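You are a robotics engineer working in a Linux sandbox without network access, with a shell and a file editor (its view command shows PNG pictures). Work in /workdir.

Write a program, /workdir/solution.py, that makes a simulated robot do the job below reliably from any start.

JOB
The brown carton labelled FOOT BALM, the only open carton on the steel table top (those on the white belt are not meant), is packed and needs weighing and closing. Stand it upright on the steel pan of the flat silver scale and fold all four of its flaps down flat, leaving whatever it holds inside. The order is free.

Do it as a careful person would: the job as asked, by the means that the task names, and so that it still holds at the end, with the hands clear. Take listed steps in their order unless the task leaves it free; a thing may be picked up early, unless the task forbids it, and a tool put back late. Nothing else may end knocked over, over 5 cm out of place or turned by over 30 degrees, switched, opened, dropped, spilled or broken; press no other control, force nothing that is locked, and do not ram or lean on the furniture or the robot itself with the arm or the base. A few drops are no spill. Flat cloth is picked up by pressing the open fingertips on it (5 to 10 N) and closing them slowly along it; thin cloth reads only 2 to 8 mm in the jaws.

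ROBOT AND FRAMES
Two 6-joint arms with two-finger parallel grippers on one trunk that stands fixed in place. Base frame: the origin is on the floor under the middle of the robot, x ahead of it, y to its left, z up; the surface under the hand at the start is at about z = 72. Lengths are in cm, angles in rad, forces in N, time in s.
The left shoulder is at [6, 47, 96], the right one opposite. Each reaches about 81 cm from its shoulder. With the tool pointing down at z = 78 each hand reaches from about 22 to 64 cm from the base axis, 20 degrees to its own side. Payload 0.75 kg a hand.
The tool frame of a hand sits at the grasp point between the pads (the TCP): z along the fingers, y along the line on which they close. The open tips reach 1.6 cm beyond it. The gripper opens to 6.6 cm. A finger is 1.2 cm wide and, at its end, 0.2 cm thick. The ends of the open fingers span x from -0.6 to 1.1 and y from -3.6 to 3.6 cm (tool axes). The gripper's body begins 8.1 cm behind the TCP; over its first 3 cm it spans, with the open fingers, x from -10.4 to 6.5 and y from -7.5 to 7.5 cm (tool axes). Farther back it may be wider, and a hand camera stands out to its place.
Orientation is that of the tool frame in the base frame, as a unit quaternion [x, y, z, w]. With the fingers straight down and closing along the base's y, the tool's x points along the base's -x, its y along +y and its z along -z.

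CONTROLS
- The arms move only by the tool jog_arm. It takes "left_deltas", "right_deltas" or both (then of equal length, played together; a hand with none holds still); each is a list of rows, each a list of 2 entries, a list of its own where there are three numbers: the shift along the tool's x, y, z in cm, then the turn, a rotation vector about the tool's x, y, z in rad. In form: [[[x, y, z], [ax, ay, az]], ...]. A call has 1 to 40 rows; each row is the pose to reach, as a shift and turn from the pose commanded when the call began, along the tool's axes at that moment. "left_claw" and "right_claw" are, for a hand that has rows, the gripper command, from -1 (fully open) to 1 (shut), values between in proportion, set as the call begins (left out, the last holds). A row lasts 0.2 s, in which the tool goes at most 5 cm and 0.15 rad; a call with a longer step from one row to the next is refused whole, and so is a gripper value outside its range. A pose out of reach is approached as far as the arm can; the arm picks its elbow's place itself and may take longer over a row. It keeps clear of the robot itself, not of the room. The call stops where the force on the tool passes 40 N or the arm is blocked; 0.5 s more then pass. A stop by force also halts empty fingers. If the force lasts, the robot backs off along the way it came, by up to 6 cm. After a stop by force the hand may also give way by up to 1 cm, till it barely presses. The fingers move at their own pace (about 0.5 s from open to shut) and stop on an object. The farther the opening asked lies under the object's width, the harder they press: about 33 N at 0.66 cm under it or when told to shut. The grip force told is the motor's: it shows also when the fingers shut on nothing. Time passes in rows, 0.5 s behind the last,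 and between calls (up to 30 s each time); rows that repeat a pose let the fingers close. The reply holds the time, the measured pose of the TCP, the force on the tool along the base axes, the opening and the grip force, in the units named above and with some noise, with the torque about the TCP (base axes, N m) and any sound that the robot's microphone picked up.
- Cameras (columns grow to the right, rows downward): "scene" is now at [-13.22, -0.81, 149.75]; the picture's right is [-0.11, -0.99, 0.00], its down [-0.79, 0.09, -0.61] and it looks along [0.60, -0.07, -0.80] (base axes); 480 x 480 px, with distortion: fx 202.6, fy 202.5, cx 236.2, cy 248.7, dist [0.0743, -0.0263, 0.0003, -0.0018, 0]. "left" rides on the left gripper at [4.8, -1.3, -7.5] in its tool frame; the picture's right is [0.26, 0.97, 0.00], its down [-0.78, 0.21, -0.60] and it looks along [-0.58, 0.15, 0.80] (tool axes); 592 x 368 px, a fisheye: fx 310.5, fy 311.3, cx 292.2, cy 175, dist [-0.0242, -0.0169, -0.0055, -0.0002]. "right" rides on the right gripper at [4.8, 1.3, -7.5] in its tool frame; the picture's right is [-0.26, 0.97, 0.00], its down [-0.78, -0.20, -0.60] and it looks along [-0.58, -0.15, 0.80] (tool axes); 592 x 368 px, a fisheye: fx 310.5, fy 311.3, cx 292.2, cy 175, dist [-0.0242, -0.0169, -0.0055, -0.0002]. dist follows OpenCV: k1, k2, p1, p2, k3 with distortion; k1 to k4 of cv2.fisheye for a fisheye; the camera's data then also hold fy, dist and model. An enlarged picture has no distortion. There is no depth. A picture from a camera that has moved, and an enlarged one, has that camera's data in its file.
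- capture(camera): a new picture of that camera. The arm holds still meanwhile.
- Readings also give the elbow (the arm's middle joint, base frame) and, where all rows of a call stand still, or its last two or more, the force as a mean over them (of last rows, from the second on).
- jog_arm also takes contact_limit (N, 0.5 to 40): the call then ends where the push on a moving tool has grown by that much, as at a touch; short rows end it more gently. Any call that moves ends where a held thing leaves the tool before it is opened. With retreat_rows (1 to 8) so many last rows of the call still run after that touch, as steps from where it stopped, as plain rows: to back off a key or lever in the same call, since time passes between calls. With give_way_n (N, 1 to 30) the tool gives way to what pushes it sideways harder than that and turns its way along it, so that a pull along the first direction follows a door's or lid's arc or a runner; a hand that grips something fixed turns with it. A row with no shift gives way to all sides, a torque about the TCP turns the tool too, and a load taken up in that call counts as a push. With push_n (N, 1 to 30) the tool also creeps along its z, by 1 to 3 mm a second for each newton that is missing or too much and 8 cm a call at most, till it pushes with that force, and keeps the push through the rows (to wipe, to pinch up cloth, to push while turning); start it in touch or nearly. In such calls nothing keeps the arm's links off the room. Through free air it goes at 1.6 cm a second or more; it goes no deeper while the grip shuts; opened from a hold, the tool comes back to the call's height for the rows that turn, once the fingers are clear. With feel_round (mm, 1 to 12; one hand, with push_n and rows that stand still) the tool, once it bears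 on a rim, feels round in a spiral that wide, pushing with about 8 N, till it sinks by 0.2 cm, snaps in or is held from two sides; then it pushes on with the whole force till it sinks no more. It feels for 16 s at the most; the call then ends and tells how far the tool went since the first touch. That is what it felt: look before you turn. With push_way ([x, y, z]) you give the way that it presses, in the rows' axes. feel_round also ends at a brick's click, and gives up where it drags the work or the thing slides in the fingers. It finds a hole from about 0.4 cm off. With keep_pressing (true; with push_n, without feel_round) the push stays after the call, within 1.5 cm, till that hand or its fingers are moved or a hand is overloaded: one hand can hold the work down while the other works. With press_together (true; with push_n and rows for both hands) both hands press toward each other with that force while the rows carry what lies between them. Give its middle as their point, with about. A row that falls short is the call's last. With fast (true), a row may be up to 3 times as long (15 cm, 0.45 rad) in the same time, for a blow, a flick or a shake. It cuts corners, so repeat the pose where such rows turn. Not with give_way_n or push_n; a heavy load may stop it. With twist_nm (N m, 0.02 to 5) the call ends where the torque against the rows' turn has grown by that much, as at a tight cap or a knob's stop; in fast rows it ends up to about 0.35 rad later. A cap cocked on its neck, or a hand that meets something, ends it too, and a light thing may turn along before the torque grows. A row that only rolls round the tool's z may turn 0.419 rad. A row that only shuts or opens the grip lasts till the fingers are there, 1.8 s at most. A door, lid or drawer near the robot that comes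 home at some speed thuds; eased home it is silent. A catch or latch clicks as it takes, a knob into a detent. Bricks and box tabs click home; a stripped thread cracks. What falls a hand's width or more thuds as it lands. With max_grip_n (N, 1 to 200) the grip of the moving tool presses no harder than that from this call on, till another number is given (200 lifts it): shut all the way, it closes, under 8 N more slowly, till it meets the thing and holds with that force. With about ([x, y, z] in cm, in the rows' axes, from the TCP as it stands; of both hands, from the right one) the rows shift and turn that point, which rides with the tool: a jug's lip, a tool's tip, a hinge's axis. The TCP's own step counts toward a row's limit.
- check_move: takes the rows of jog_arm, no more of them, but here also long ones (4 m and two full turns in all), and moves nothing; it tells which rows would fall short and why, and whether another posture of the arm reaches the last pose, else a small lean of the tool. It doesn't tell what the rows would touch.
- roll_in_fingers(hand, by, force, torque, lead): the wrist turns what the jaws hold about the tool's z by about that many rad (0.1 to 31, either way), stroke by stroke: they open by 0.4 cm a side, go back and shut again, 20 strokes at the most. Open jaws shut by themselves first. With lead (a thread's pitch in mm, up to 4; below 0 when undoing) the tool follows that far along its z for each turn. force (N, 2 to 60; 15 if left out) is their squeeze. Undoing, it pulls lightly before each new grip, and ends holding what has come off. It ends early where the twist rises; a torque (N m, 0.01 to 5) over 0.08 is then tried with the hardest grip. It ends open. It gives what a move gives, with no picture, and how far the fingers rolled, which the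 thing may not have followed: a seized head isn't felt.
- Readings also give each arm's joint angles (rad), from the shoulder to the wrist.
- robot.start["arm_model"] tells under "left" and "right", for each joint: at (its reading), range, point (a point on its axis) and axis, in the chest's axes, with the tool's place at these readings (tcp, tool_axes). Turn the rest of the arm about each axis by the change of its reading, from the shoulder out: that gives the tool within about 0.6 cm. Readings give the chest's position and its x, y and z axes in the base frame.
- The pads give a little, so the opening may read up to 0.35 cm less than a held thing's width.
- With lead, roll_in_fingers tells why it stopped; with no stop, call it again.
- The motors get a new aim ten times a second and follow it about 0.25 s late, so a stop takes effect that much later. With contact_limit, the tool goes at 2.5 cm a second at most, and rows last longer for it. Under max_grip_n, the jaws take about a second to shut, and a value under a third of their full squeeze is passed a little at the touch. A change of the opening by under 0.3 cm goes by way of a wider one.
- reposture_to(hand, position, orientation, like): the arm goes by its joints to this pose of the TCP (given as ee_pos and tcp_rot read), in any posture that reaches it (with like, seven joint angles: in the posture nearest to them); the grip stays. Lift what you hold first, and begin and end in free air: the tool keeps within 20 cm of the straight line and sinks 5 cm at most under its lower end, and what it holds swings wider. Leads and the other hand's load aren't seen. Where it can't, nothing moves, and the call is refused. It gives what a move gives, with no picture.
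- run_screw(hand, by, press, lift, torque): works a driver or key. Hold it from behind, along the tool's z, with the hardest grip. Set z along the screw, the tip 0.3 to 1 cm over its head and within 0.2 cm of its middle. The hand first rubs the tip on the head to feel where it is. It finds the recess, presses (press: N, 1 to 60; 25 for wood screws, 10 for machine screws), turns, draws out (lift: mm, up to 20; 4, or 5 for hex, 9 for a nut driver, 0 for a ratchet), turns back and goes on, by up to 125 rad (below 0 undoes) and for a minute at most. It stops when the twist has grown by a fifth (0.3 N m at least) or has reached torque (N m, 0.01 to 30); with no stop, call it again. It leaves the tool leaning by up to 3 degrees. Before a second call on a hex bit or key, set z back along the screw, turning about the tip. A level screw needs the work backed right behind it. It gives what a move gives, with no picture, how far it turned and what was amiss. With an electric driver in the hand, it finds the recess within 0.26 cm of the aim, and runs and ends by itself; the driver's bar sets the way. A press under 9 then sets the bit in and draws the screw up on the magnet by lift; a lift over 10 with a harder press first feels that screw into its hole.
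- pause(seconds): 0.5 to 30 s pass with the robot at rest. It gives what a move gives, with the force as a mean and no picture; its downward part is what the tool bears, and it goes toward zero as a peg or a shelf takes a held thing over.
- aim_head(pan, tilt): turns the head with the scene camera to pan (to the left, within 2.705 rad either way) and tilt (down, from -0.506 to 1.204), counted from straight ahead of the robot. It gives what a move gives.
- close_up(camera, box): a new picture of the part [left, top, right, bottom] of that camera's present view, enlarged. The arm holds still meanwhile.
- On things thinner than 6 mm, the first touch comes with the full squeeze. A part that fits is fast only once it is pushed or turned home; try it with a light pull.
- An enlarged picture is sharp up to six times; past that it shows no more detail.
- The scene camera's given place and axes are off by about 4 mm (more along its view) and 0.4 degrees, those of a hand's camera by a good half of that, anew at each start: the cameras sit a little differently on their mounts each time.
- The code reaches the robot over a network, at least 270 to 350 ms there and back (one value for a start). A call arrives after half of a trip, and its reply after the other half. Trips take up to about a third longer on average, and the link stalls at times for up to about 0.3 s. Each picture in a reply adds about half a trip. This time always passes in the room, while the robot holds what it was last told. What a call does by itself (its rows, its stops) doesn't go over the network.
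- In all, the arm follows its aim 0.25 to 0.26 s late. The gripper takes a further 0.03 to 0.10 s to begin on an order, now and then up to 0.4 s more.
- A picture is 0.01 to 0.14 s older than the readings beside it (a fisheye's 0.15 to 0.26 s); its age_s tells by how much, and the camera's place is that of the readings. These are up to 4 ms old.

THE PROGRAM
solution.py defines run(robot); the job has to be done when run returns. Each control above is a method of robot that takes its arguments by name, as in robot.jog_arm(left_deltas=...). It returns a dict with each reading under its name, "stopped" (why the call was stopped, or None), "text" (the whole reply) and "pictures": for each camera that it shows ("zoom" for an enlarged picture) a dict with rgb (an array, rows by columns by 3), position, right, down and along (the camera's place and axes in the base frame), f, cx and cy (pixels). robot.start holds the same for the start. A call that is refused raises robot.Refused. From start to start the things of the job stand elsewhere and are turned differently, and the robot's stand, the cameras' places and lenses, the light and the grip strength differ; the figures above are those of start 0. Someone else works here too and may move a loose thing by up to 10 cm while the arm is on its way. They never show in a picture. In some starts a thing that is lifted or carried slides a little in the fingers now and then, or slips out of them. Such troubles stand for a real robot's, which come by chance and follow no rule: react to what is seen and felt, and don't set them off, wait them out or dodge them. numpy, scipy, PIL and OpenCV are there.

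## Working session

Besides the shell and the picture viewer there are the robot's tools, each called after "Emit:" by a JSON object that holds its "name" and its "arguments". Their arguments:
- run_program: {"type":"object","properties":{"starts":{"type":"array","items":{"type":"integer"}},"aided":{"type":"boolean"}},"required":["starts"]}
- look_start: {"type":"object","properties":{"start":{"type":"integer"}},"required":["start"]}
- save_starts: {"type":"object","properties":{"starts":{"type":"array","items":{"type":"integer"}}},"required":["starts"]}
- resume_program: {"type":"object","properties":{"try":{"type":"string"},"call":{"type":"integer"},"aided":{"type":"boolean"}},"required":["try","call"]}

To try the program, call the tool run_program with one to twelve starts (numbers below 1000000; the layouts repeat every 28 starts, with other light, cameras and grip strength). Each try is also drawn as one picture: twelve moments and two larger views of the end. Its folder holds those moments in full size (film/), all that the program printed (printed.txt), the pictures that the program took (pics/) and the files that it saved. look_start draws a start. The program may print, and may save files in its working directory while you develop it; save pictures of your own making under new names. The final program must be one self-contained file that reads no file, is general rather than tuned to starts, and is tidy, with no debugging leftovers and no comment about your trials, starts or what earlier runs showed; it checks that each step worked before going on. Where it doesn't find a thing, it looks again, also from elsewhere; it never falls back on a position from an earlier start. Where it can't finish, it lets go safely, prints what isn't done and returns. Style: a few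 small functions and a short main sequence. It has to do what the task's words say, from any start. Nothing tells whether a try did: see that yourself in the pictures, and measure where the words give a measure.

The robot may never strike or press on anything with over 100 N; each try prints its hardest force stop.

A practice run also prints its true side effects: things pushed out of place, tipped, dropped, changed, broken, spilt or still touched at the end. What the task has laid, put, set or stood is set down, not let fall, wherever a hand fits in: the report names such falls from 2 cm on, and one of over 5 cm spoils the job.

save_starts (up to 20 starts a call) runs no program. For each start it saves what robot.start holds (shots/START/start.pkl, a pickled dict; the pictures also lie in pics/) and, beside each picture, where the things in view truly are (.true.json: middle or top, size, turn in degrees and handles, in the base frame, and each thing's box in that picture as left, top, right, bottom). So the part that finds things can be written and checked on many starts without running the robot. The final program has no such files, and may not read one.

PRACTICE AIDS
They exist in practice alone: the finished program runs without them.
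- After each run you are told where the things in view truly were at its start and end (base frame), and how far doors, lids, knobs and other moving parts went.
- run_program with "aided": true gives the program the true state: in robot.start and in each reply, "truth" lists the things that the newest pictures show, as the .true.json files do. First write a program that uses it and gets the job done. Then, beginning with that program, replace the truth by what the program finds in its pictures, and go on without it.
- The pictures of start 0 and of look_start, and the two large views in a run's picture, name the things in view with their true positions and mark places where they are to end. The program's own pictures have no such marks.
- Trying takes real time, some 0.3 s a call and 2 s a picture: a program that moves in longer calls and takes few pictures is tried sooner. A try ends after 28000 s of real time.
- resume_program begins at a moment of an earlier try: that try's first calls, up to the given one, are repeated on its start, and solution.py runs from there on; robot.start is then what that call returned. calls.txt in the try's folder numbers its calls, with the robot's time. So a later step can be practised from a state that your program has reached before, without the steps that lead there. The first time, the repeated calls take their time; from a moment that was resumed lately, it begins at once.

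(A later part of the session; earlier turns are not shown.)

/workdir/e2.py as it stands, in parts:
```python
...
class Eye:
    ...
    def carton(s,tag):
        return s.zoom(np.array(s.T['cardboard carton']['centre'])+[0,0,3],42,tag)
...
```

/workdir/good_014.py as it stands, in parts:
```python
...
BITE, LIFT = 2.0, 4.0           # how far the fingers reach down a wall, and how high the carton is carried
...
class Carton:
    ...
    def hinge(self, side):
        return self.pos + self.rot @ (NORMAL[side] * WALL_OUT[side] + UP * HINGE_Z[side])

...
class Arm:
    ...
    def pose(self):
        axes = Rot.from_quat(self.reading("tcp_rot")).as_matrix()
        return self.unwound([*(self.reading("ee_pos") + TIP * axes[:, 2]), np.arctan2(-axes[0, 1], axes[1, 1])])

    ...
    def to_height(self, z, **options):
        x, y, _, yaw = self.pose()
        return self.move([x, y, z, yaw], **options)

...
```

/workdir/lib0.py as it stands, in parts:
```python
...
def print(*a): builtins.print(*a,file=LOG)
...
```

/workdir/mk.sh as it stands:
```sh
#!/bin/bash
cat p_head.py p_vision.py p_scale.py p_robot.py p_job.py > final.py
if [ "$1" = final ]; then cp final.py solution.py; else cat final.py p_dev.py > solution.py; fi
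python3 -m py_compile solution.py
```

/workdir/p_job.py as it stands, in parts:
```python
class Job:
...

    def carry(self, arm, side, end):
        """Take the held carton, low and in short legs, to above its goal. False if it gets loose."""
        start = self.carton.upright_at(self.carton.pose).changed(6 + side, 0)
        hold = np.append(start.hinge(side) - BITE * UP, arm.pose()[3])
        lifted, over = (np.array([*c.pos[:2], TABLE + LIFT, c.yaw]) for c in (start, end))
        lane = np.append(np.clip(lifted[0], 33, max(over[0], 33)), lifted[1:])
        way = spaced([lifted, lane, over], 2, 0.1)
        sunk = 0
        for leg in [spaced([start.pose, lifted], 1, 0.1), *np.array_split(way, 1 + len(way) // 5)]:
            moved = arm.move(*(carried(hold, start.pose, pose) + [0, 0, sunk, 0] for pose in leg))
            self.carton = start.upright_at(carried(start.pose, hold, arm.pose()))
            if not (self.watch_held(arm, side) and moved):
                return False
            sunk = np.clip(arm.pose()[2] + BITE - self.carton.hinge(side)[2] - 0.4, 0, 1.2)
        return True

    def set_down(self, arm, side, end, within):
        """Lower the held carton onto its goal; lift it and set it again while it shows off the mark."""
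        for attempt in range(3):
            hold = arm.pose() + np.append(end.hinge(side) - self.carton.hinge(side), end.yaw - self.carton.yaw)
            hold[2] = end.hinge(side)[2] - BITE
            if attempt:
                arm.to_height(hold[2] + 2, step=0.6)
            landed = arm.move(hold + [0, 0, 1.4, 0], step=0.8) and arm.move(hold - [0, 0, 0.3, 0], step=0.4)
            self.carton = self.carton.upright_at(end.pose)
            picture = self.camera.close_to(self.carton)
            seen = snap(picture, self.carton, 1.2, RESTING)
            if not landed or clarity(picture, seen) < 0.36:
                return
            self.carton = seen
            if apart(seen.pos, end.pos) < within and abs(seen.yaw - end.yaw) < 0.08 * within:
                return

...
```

Emit:
{"name": "run_program", "arguments": {"starts": [892], "aided": true}}

```text
start 892: the program ran to its end; ended at 146 s after 78 calls; force stops 0; side effects: none; picture: runs/015_start892/film.png
truly, at the start (base frame, cm): cardboard carton middle [35.4, 1.2, 77.7], turned 134.0 degrees; check scale pan top [34.8, -27.0, 73.8], turned -90.0 degrees; left carton flap middle [41.9, -5.5, 86.5], turned to 0.0 degrees (shut 90.0, open 0.0); right carton flap middle [28.6, 8.2, 86.5], turned to -7.0 degrees (shut 90.0, open 0.0); front carton flap middle [40.8, 6.5, 86.8], turned to -10.0 degrees (shut 90.0, open 0.0); back carton flap middle [30.3, -3.8, 86.8], turned to -4.0 degrees (shut 90.0, open 0.0); tube cap middle [28.5, 3.8, 74.5], turned 44.0 degrees; foot balm tube middle [36.8, 4.2, 73.6], turned -136.0 degrees; foot balm tube middle [34.0, -1.8, 73.6], turned 44.0 degrees; tube cap middle [42.3, -1.4, 74.5], turned -136.0 degrees; check scale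 middle [33.0, -27.0, 72.9], turned -90.0 degrees; check scale tare button middle [23.1, -34.1, 73.9], slid to -0.0 (shut 0.0, open 0.2); tube cap middle [51.2, -27.6, 74.0], turned -89.0 degrees; body cream tube middle [57.4, -21.0, 73.0], turned -87.0 degrees; taped carton middle [65.0, -5.0, 77.8], turned -95.0 degrees; body cream tube middle [59.1, -27.5, 73.0], turned -89.0 degrees
truly, at the end (base frame, cm): cardboard carton middle [35.0, -26.9, 79.5], turned 91.0 degrees; check scale pan top [34.8, -27.0, 73.8], turned -90.0 degrees; left carton flap middle [35.1, -32.9, 84.9], turned to 90.2 degrees (shut 90.0, open 0.0); right carton flap middle [34.9, -20.9, 84.9], turned to 90.5 degrees (shut 90.0, open 0.0); front carton flap middle [38.6, -26.8, 85.3], turned to 90.4 degrees (shut 90.0, open 0.0); back carton flap middle [31.4, -26.9, 85.3], turned to 90.3 degrees (shut 90.0, open 0.0); tube cap middle [37.9, -33.5, 76.3], turned -180.0 degrees; check scale tare button middle [23.1, -34.1, 73.9], slid to -0.0 (shut 0.0, open 0.2); foot balm tube middle [31.8, -28.1, 75.4], turned 1.0 degrees; foot balm tube middle [37.9, -25.6, 75.4], turned -180.0 degrees; tube cap middle [43.8, 57.9, 75.5], turned 90.0 degrees; check scale middle [33.0, -27.0, 72.9], turned -90.0 degrees; tube cap middle [31.7, -20.2, 76.3], turned 1.0 degrees; rubber stamp middle [37.0, -68.0, 75.9], turned -85.0 degrees; hand cream tube middle [51.7, 57.9, 75.3], turned 90.0 degrees; lot card middle [23.5, -71.0, 72.1], turned -90.0 degrees
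truly, parts that move: left carton flap turns from 90 (shut) to 0 (open) degrees: 0 at the start, 0 to 90.2 on the way, 90.2 at the end; right carton flap turns from 90 (shut) to 0 (open) degrees: -7 at the start, -7 to 90.9 on the way, 90.5 at the end; front carton flap turns from 90 (shut) to 0 (open) degrees: -10 at the start, -10.1 to 90.6 on the way, 90.4 at the end; back carton flap turns from 90 (shut) to 0 (open) degrees: -4 at the start, -7.4 to 90.6 on the way, 90.3 at the end; check scale tare button slides from 0 (shut) to 2 (open) mm: -0 at the start, -0 to -0 on the way, -0 at the end; carton belt button slides from 0 (shut) to 4 (open) mm: -0 at the start, -0 to -0 on the way, -0 at the end; tray belt button slides from 0 (shut) to 4 (open) mm: -0 at the start, -0 to -0 on the way, -0 at the end
The carton stands on the scale with its four flaps folded down.
```

```bash
cd /workdir && cp good_014.py solution.py; sed -n '/^plan/,/^carton/p' runs/015_start892/log.txt | tr -s ' ' | cut -c1-220 | head -40; grep -i -n "stop\|force" runs/015_start892/log.txt | cut -c1-300
```

```text
plan right 1 [ 34.6 -26.8 73.8] tilt [0. 0.] yaw 90.9 flaps [ -8. -5. 0. -10.]
 grip (-0.8,) open 5.89 gf 0.2 None
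 [27] r move to [30.16 -3.64 92.93 2.34] err [-0.24 -0.05 -0.14] 0.1deg F [-11. -20. -4.] open 5.89 gf 0 
still_there True [35.41 1.47 72. ] tilt [-0. -0.] yaw 134.2 flaps [ -8. -5. 0. -10.] clarity 0.65 
 [30] r move to [30.16 -3.64 84.48 2.34] err [-0.13 0.01 -0.34] 0.7deg F [1. 4. 6.] open 5.89 gf 0 
still_there True [35.41 1.47 72. ] tilt [-0. -0.] yaw 134.2 flaps [ -8. -5. 0. -10.] clarity 0.62 
 [32] r move to [30.44 -3.36 81.48 2.34] err [-0.07 -0.2 -0.03] -0.3deg F [ -7. -12. 5.] open 5.89 gf 0 
 grip (1,) open 0.23 gf 33.1 None
take_hold True [35.41 1.47 72. ] tilt [-0. -0.] yaw 134.2 flaps [ -8. -5. 0. -10.] clarity 0.62 
 [36] r move to [30.45 -3.36 85.48 2.32] err [-0.05 -0.19 -0.59] 0.4deg F [ -1. -1. -13.] open 0.20 gf 33 
 held True [34.93 1.65 75.31] tilt [1.9 0.4] yaw 138.3 off [0.13 0.37 2.13] trim [ 1.2 -0.7] clarity 0.58 TRUE [35.1, 1.6, 80.9] yaw 139.0 tilt 2 foot 74.9 flaps [-7.0, -7.3, 0.0, -10.1]
 [38] r move to [28.96 -8.21 85.48 2.17] err [-0.08 0.12 -0.08] 0.8deg F [10. 19. -7.] open 0.20 gf 32 
 held True [34.11 -3.32 76.09] tilt [ 0.3 -0.7] yaw 130.1 off [0.06 0.24 2.2 ] trim [ 0.9 -1.2] clarity 0.63 TRUE [34.4, -3.5, 81.6] yaw 131.0 tilt 1 foot 75.8 flaps [-7.0, -7.3, 0.0, -10.1]
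 [41] r move to [ 28.27 -14.54 85.48 1.97] err [-0.02 0.02 0.06] -0.2deg F [10. 16. -6.] open 0.20 gf 33 
 held True [ 34.44 -10.99 76.26] tilt [-0.4 -0.5] yaw 117.9 off [0.04 0.16 2.15] trim [ 0.5 -1.1] clarity 0.58 TRUE [34.6, -11.2, 81.8] yaw 118.0 tilt 1 foot 76.0 flaps [-7.0, -7.4, -0.0, -10.1]
 [43] r move to [ 27.83 -20.75 85.48 1.76] err [-0.08 0.06 -0.05] 0.1deg F [10. 14. -6.] open 0.20 gf 33 
 held True [ 34.52 -18.5 76.1 ] tilt [-0.4 -0.4] yaw 106.9 off [0.08 0.08 2.1 ] trim [ 0.2 -0.9] clarity 0.57 TRUE [34.6, -18.7, 81.8] yaw 107.0 tilt 1 foot 76.0 flaps [-7.0, -7.4, -0.0, -10.1]
 [46] r move to [ 27.67 -26.9 85.48 1.56] err [-0.07 0.02 0.01] -0.1deg F [11. 11. -6.] open 0.23 gf 33 
 held True [ 34.59 -26.04 76.21] tilt [-1. -0.8] yaw 95.2 off [-0.09 0.04 2.08] trim [-0.4 -0.3] clarity 0.55 TRUE [34.7, -26.3, 81.7] yaw 95.0 tilt 1 foot 75.9 flaps [-7.0, -7.4, -0.0, -10.1]
carry True [ 34.59 -26.04 76.21] tilt [-1. -0.8] yaw 95.2 flaps [ -8. -0. 0. -10.] clarity 0.55 
 [48] r move to [ 27.76 -26.94 84.68 1.48] err [0.2 0.05 0.41] 0.0deg F [-0. 1. 3.] open 0.23 gf 33 
 [50] r move to [ 27.76 -26.94 82.98 1.48] err [ 0.04 -0.08 0.19] -0.2deg F [ 0. -1. 16.] open 0.20 gf 33 
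set_down None [ 34.88 -26.81 73.8 ] tilt [-1.1 -0.1] yaw 90.8 flaps [ -8. -1. -0. -10.] clarity 0.57 TRUE [34.9, -26.9, 79.5] yaw 91.0 tilt 0 foot 73.8 flaps [-7.0, -7.3, -0.0, -10.1]
 grip (-0.3,) open 4.29 gf 0.0 None
 [54] r move to [ 27.84 -26.94 96. 1.48] err [ 0.1 0.12 -0.29] 0.2deg F [ 1. -1. -10.] open 4.29 gf 0 
 [58] r move to [ 28. -45. 104. 0.] err [-0.02 0.14 0.1 ] 0.5deg F [ 1. 1. -10.] open 4.29 gf 0 
 match 0.34 [ 34.8 -27.4 73.8 -0.03]
 match 0.34 [ 34.8 -27.4 73.8 -0.03]
check [ 34.6 -26.8 73.8 0.02]
carton [ 34.78 -26.79 73.8 ] tilt [-0. 0.] yaw 90.7 flaps [ -7. -7. -0. -11.] clarity 0.64 TRUE [35.0, -26.9, 79.5] yaw 91.0 tilt 0 foot 73.8 flaps [-7.0, -7.4, -0.0, -10.1]
```

```bash
cd /workdir && ls runs/014_start892/pics | grep png | tr '\n' ' '; python3 - <<'E'
import cv2,glob,numpy as np
fs=sorted(glob.glob('/workdir/runs/014_start892/pics/*_zoom.png'))[6:14]
ims=[]
for f in fs:
    im=cv2.resize(cv2.imread(f),(400,400)); cv2.putText(im,f[-12:-4],(4,16),0,.55,(0,0,255),1); ims.append(im)
cv2.imwrite('/workdir/v/b.png',np.vstack([np.hstack(ims[:4]),np.hstack(ims[4:])]))
E
cat runs/014_start892/pics/036_zoom.json | head -40
```

```text
000_left.png 000_right.png 000_scene.png 002_scene.png 008_zoom.png 010_zoom.png 011_zoom.png 013_zoom.png 014_zoom.png 015_zoom.png 021_zoom.png 024_zoom.png 029_zoom.png 031_zoom.png 034_zoom.png 036_zoom.png 039_zoom.png 042_zoom.png 048_zoom.png 049_zoom.png 053_zoom.png 061_zoom.png 067_zoom.png 075_zoom.png 079_zoom.png 087_zoom.png 090_zoom.png 098_zoom.png 099_zoom.png 100_zoom.png {"position": [-13.38, -0.73, 149.54], "right": [-0.0994, -0.995, 0.0], "down": [-0.8091, 0.0808, -0.5821], "along": [0.5792, -0.0578, -0.8131], "f": 936.6, "cx": 85.1, "cy": 279.7, "age_s": 0.017}
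```

View /workdir/v/b.png

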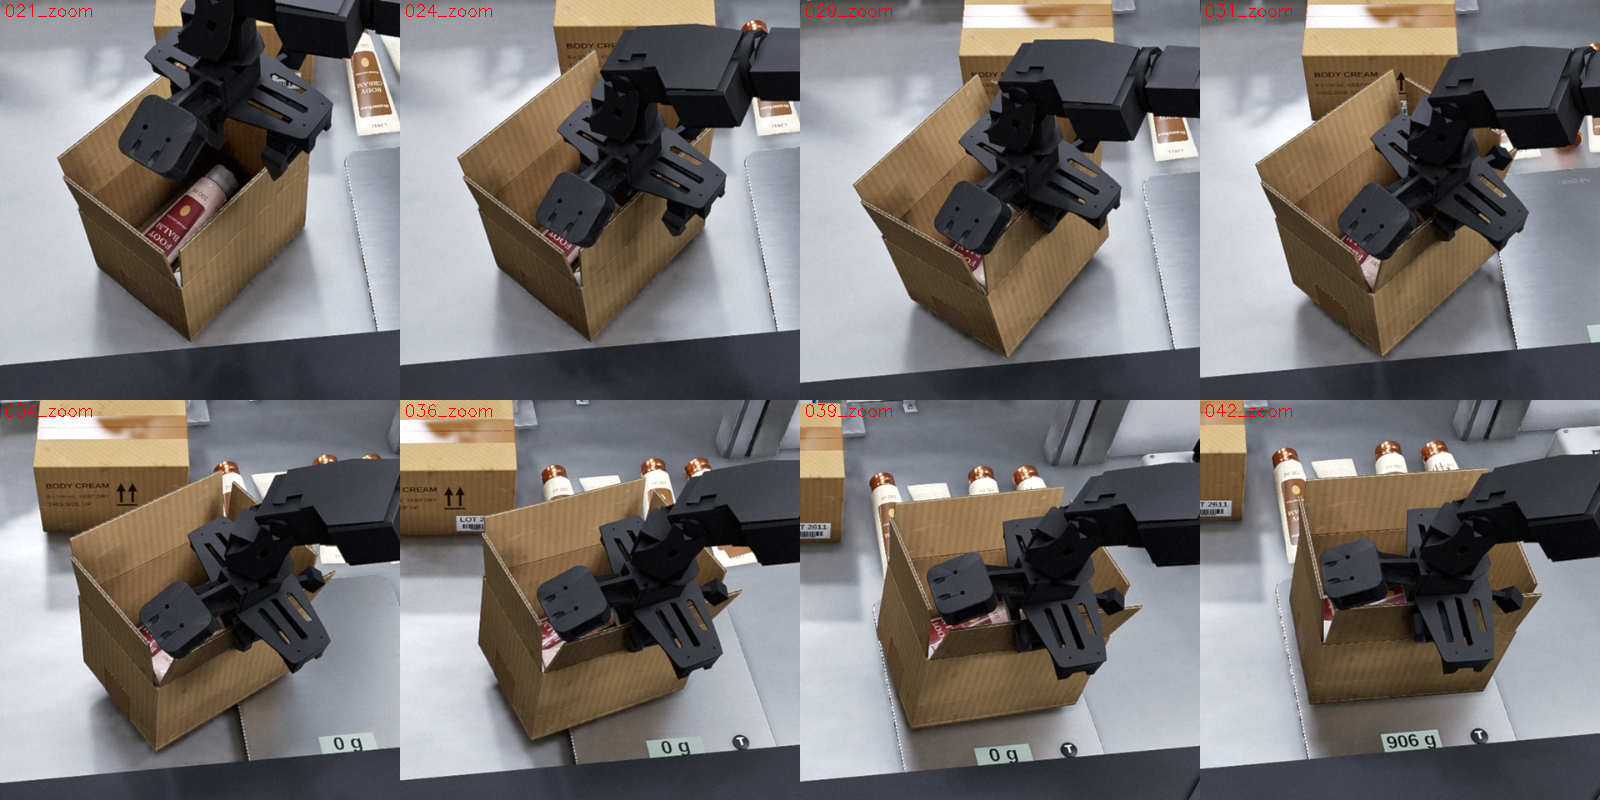

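```bash
cd /workdir && cat > solution.py <<'E'
def run(robot):
    s = robot.start
    print({k: s[k] for k in ("time_s", "stopped", "right_ee_pos", "right_tcp_rot", "right_ft_force", "right_opening")})
E
```

```text
(no output)
```

Emit:
{"name": "resume_program", "arguments": {"try": "014_start892", "call": 33, "aided": true}}

```text
start 892: the program ran to its end; ended at 53 s after 0 calls; force stops 1, the hardest at 44 N; side effects: carton is still touched; carton back flap is still touched; picture: runs/016_start892/film.png
truly, at the start (base frame, cm): cardboard carton middle [35.4, 1.2, 77.7], turned 134.0 degrees; check scale pan top [34.8, -27.0, 73.8], turned -90.0 degrees; left carton flap middle [41.9, -5.5, 86.5], turned to 0.0 degrees (shut 90.0, open 0.0); right carton flap middle [28.6, 8.2, 86.5], turned to -7.0 degrees (shut 90.0, open 0.0); front carton flap middle [40.8, 6.5, 86.8], turned to -10.0 degrees (shut 90.0, open 0.0); back carton flap middle [30.3, -3.8, 86.8], turned to -4.0 degrees (shut 90.0, open 0.0); tube cap middle [28.5, 3.8, 74.5], turned 44.0 degrees; foot balm tube middle [36.8, 4.2, 73.6], turned -136.0 degrees; foot balm tube middle [34.0, -1.8, 73.6], turned 44.0 degrees; tube cap middle [42.3, -1.4, 74.5], turned -136.0 degrees; check scale middle [33.0, -27.0, 72.9], turned -90.0 degrees; check scale tare button middle [23.1, -34.1, 73.9], slid to -0.0 (shut 0.0, open 0.2); tube cap middle [51.2, -27.6, 74.0], turned -89.0 degrees; body cream tube middle [57.4, -21.0, 73.0], turned -87.0 degrees; taped carton middle [65.0, -5.0, 77.8], turned -95.0 degrees; body cream tube middle [59.1, -27.5, 73.0], turned -89.0 degrees
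truly, at the end (base frame, cm): cardboard carton middle [35.5, -26.8, 79.5], turned 89.0 degrees; check scale pan top [34.8, -27.0, 73.8], turned -90.0 degrees; left carton flap middle [35.4, -36.1, 88.3], turned to -0.0 degrees (shut 90.0, open 0.0); right carton flap middle [35.6, -17.0, 88.3], turned to -7.0 degrees (shut 90.0, open 0.0); front carton flap middle [43.1, -26.9, 88.6], turned to -11.1 degrees (shut 90.0, open 0.0); back carton flap middle [28.1, -26.7, 88.6], turned to -7.3 degrees (shut 90.0, open 0.0); foot balm tube middle [34.6, -28.0, 75.4], turned -5.0 degrees; tube cap middle [35.4, -20.1, 76.3], turned -5.0 degrees; check scale middle [33.0, -27.0, 72.9], turned -90.0 degrees; check scale tare button middle [23.1, -34.1, 73.9], slid to -0.0 (shut 0.0, open 0.2); foot balm tube middle [39.8, -25.9, 75.4], turned -175.0 degrees; tube cap middle [40.4, -33.8, 76.3], turned -175.0 degrees; tube cap middle [51.2, -27.6, 74.0], turned -89.0 degrees; body cream tube middle [59.1, -27.5, 73.0], turned -89.0 degrees; body cream tube middle [57.4, -21.0, 73.0], turned -87.0 degrees; body cream tube middle [57.4, -34.0, 73.0], turned -94.0 degrees
truly, parts that move: left carton flap turns from 90 (shut) to 0 (open) degrees: 0 at the start, 0 to 0 on the way, -0 at the end; right carton flap turns from 90 (shut) to 0 (open) degrees: -7 at the start, -7.1 to -7 on the way, -7 at the end; front carton flap turns from 90 (shut) to 0 (open) degrees: -10 at the start, -11.2 to -10 on the way, -11.1 at the end; back carton flap turns from 90 (shut) to 0 (open) degrees: -4 at the start, -18.7 to -3.9 on the way, -7.3 at the end; check scale tare button slides from 0 (shut) to 2 (open) mm: -0 at the start, -0 to -0 on the way, -0 at the end; carton belt button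 slides from 0 (shut) to 4 (open) mm: -0 at the start, -0 to -0 on the way, -0 at the end; tray belt button slides from 0 (shut) to 4 (open) mm: -0 at the start, -0 to -0 on the way, -0 at the end
{'time_s': 53.2, 'stopped': 'stopped in row 6 (right hand): the force on the tool passed its limit at 44 N (the readings are from after the stop); the commanded pose is now the measured one', 'right_ee_pos': [28.19, -26.75, 86.03], 'right_tcp_rot': [-0.661, 0.748, -0.027, 0.054], 'right_ft_force': [-2.9, -1.8, 2.0], 'right_opening': 0.31}
```

```bash
cd /workdir && cp good_014.py solution.py
```

```text
(no output)
```

```bash
cd /workdir && python3 - <<'E'
import glob,re,numpy as np
rows=[]
for d in sorted(glob.glob('runs/01[01235]_start*')):
    L=open(d+'/log.txt').read().split('\n')
    for i,l in enumerate(L):
        if l.startswith('carry True'):
            h=L[i-1]; bite=float(re.search(r'off \[(.*?)\]',h).group(1).split()[2])
            tilt=float(re.search(r'TRUE.*tilt (\S+)',h).group(1))
            m=L[i+2]
            e=float(re.search(r'err \[(.*?)\]',m).group(1).split()[2]); F=float(re.search(r'F \[(.*?)\]',m).group(1).split()[2])
            rows.append((bite,e,F,tilt,m.split()[2] if m.split()[1]=='move' else m.split()[1],d[5:]))
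for r in sorted(rows): print(*r,end=' | ')
E
```

```text
0.92 0.81 18.0 0.0 l 011_start0 | 0.98 1.66 27.0 8.0 l 011_start7 | 1.0 0.88 17.0 1.0 r 012_start43 | 1.16 0.31 14.0 1.0 r 011_start0 | 1.24 0.64 12.0 3.0 l 013_start12 | 1.45 0.43 6.0 3.0 r 013_start19 | 1.51 0.65 16.0 3.0 r 012_start38 | 1.55 0.21 14.0 2.0 r 010_start17 | 1.59 0.36 5.0 1.0 r 013_start12 | 1.6 0.35 22.0 1.0 r 011_start8 | 1.68 0.29 12.0 1.0 r 011_start4 | 1.71 0.35 12.0 1.0 r 012_start54 | 1.75 0.38 2.0 2.0 l 012_start38 | 1.78 0.62 12.0 2.0 r 010_start18 | 1.79 0.58 13.0 1.0 l 012_start43 | 1.84 0.24 7.0 2.0 r 011_start6 | 1.87 0.18 6.0 1.0 r 013_start4 | 1.89 0.38 -1.0 2.0 l 010_start17 | 1.9 0.15 7.0 2.0 l 011_start6 | 1.94 0.23 8.0 1.0 l 012_start54 | 1.95 0.93 19.0 2.0 r 012_start44 | 1.96 0.28 10.0 1.0 l 012_start44 | 1.96 0.61 25.0 2.0 r 012_start47 | 1.98 0.26 16.0 0.0 r 013_start5 | 2.02 0.56 12.0 2.0 r 010_start23 | 2.05 0.28 3.0 1.0 l 011_start1 | 2.08 0.19 16.0 1.0 r 015_start892 | 2.08 0.22 11.0 1.0 r 010_start24 | 2.09 0.22 8.0 1.0 r 013_start8 | 2.12 0.32 8.0 1.0 l 010_start23 | 2.12 0.5 12.0 1.0 l 010_start20 | 2.14 0.3 3.0 3.0 r 010_start20 | 2.15 0.19 3.0 2.0 r 011_start1 | 2.15 0.29 11.0 1.0 l 012_start55 | 2.15 0.46 19.0 2.0 r 011_start5 | 2.22 0.1 7.0 1.0 l 010_start14 | 2.25 0.43 14.0 2.0 r 012_start55 | 2.29 0.31 9.0 1.0 r 010_start14 | 2.34 0.17 11.0 1.0 r 012_start37 | 2.36 0.3 8.0 2.0 l 010_start18 | 2.42 0.25 6.0 1.0 r 011_start7 | 2.48 0.09 6.0 1.0 l 012_start49 | 2.51 0.38 10.0 1.0 r 012_start49 | 2.53 0.12 4.0 1.0 l 011_start3 | 2.76 0.26 8.0 2.0 r 011_start3 | 
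```

```bash
cd /workdir && python3 - <<'E'
s=open('p_job.py').read()
s=s.replace('''    def carry(self, arm, side, end):''','''    def sunk(self, arm, side):
        """How far the held carton was seen to have slid down in the fingers."""
        return np.clip(arm.pose()[2] + BITE - self.carton.hinge(side)[2] - 0.3, 0, 1.2)

    def carry(self, arm, side, end):''')
s=s.replace("sunk = np.clip(arm.pose()[2] + BITE - self.carton.hinge(side)[2] - 0.4, 0, 1.2)\n        return True","sunk = self.sunk(arm, side)\n        return True")
s=s.replace('''off the mark."""
        for attempt in range(3):''','''off the mark."""
        height = end.hinge(side)[2] - BITE + self.sunk(arm, side)
        for attempt in range(3):''')
s=s.replace("            hold[2] = end.hinge(side)[2] - BITE\n            if attempt:\n                arm.to_height(hold[2] + 2, step=0.6)","            hold[2] = height\n            if attempt:\n                arm.to_height(height + 2, step=0.6)")
open('p_job.py','w').write(s)
E
./mk.sh final && diff good_014.py solution.py
```

```text
570a571,574
>     def sunk(self, arm, side):
>         """How far the held carton was seen to have slid down in the fingers."""
>         return np.clip(arm.pose()[2] + BITE - self.carton.hinge(side)[2] - 0.3, 0, 1.2)
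> 
584c588
<             sunk = np.clip(arm.pose()[2] + BITE - self.carton.hinge(side)[2] - 0.4, 0, 1.2)
---
>             sunk = self.sunk(arm, side)
588a593
>         height = end.hinge(side)[2] - BITE + self.sunk(arm, side)
591c596
<             hold[2] = end.hinge(side)[2] - BITE
---
>             hold[2] = height
593c598
<                 arm.to_height(hold[2] + 2, step=0.6)
---
>                 arm.to_height(height + 2, step=0.6)
```

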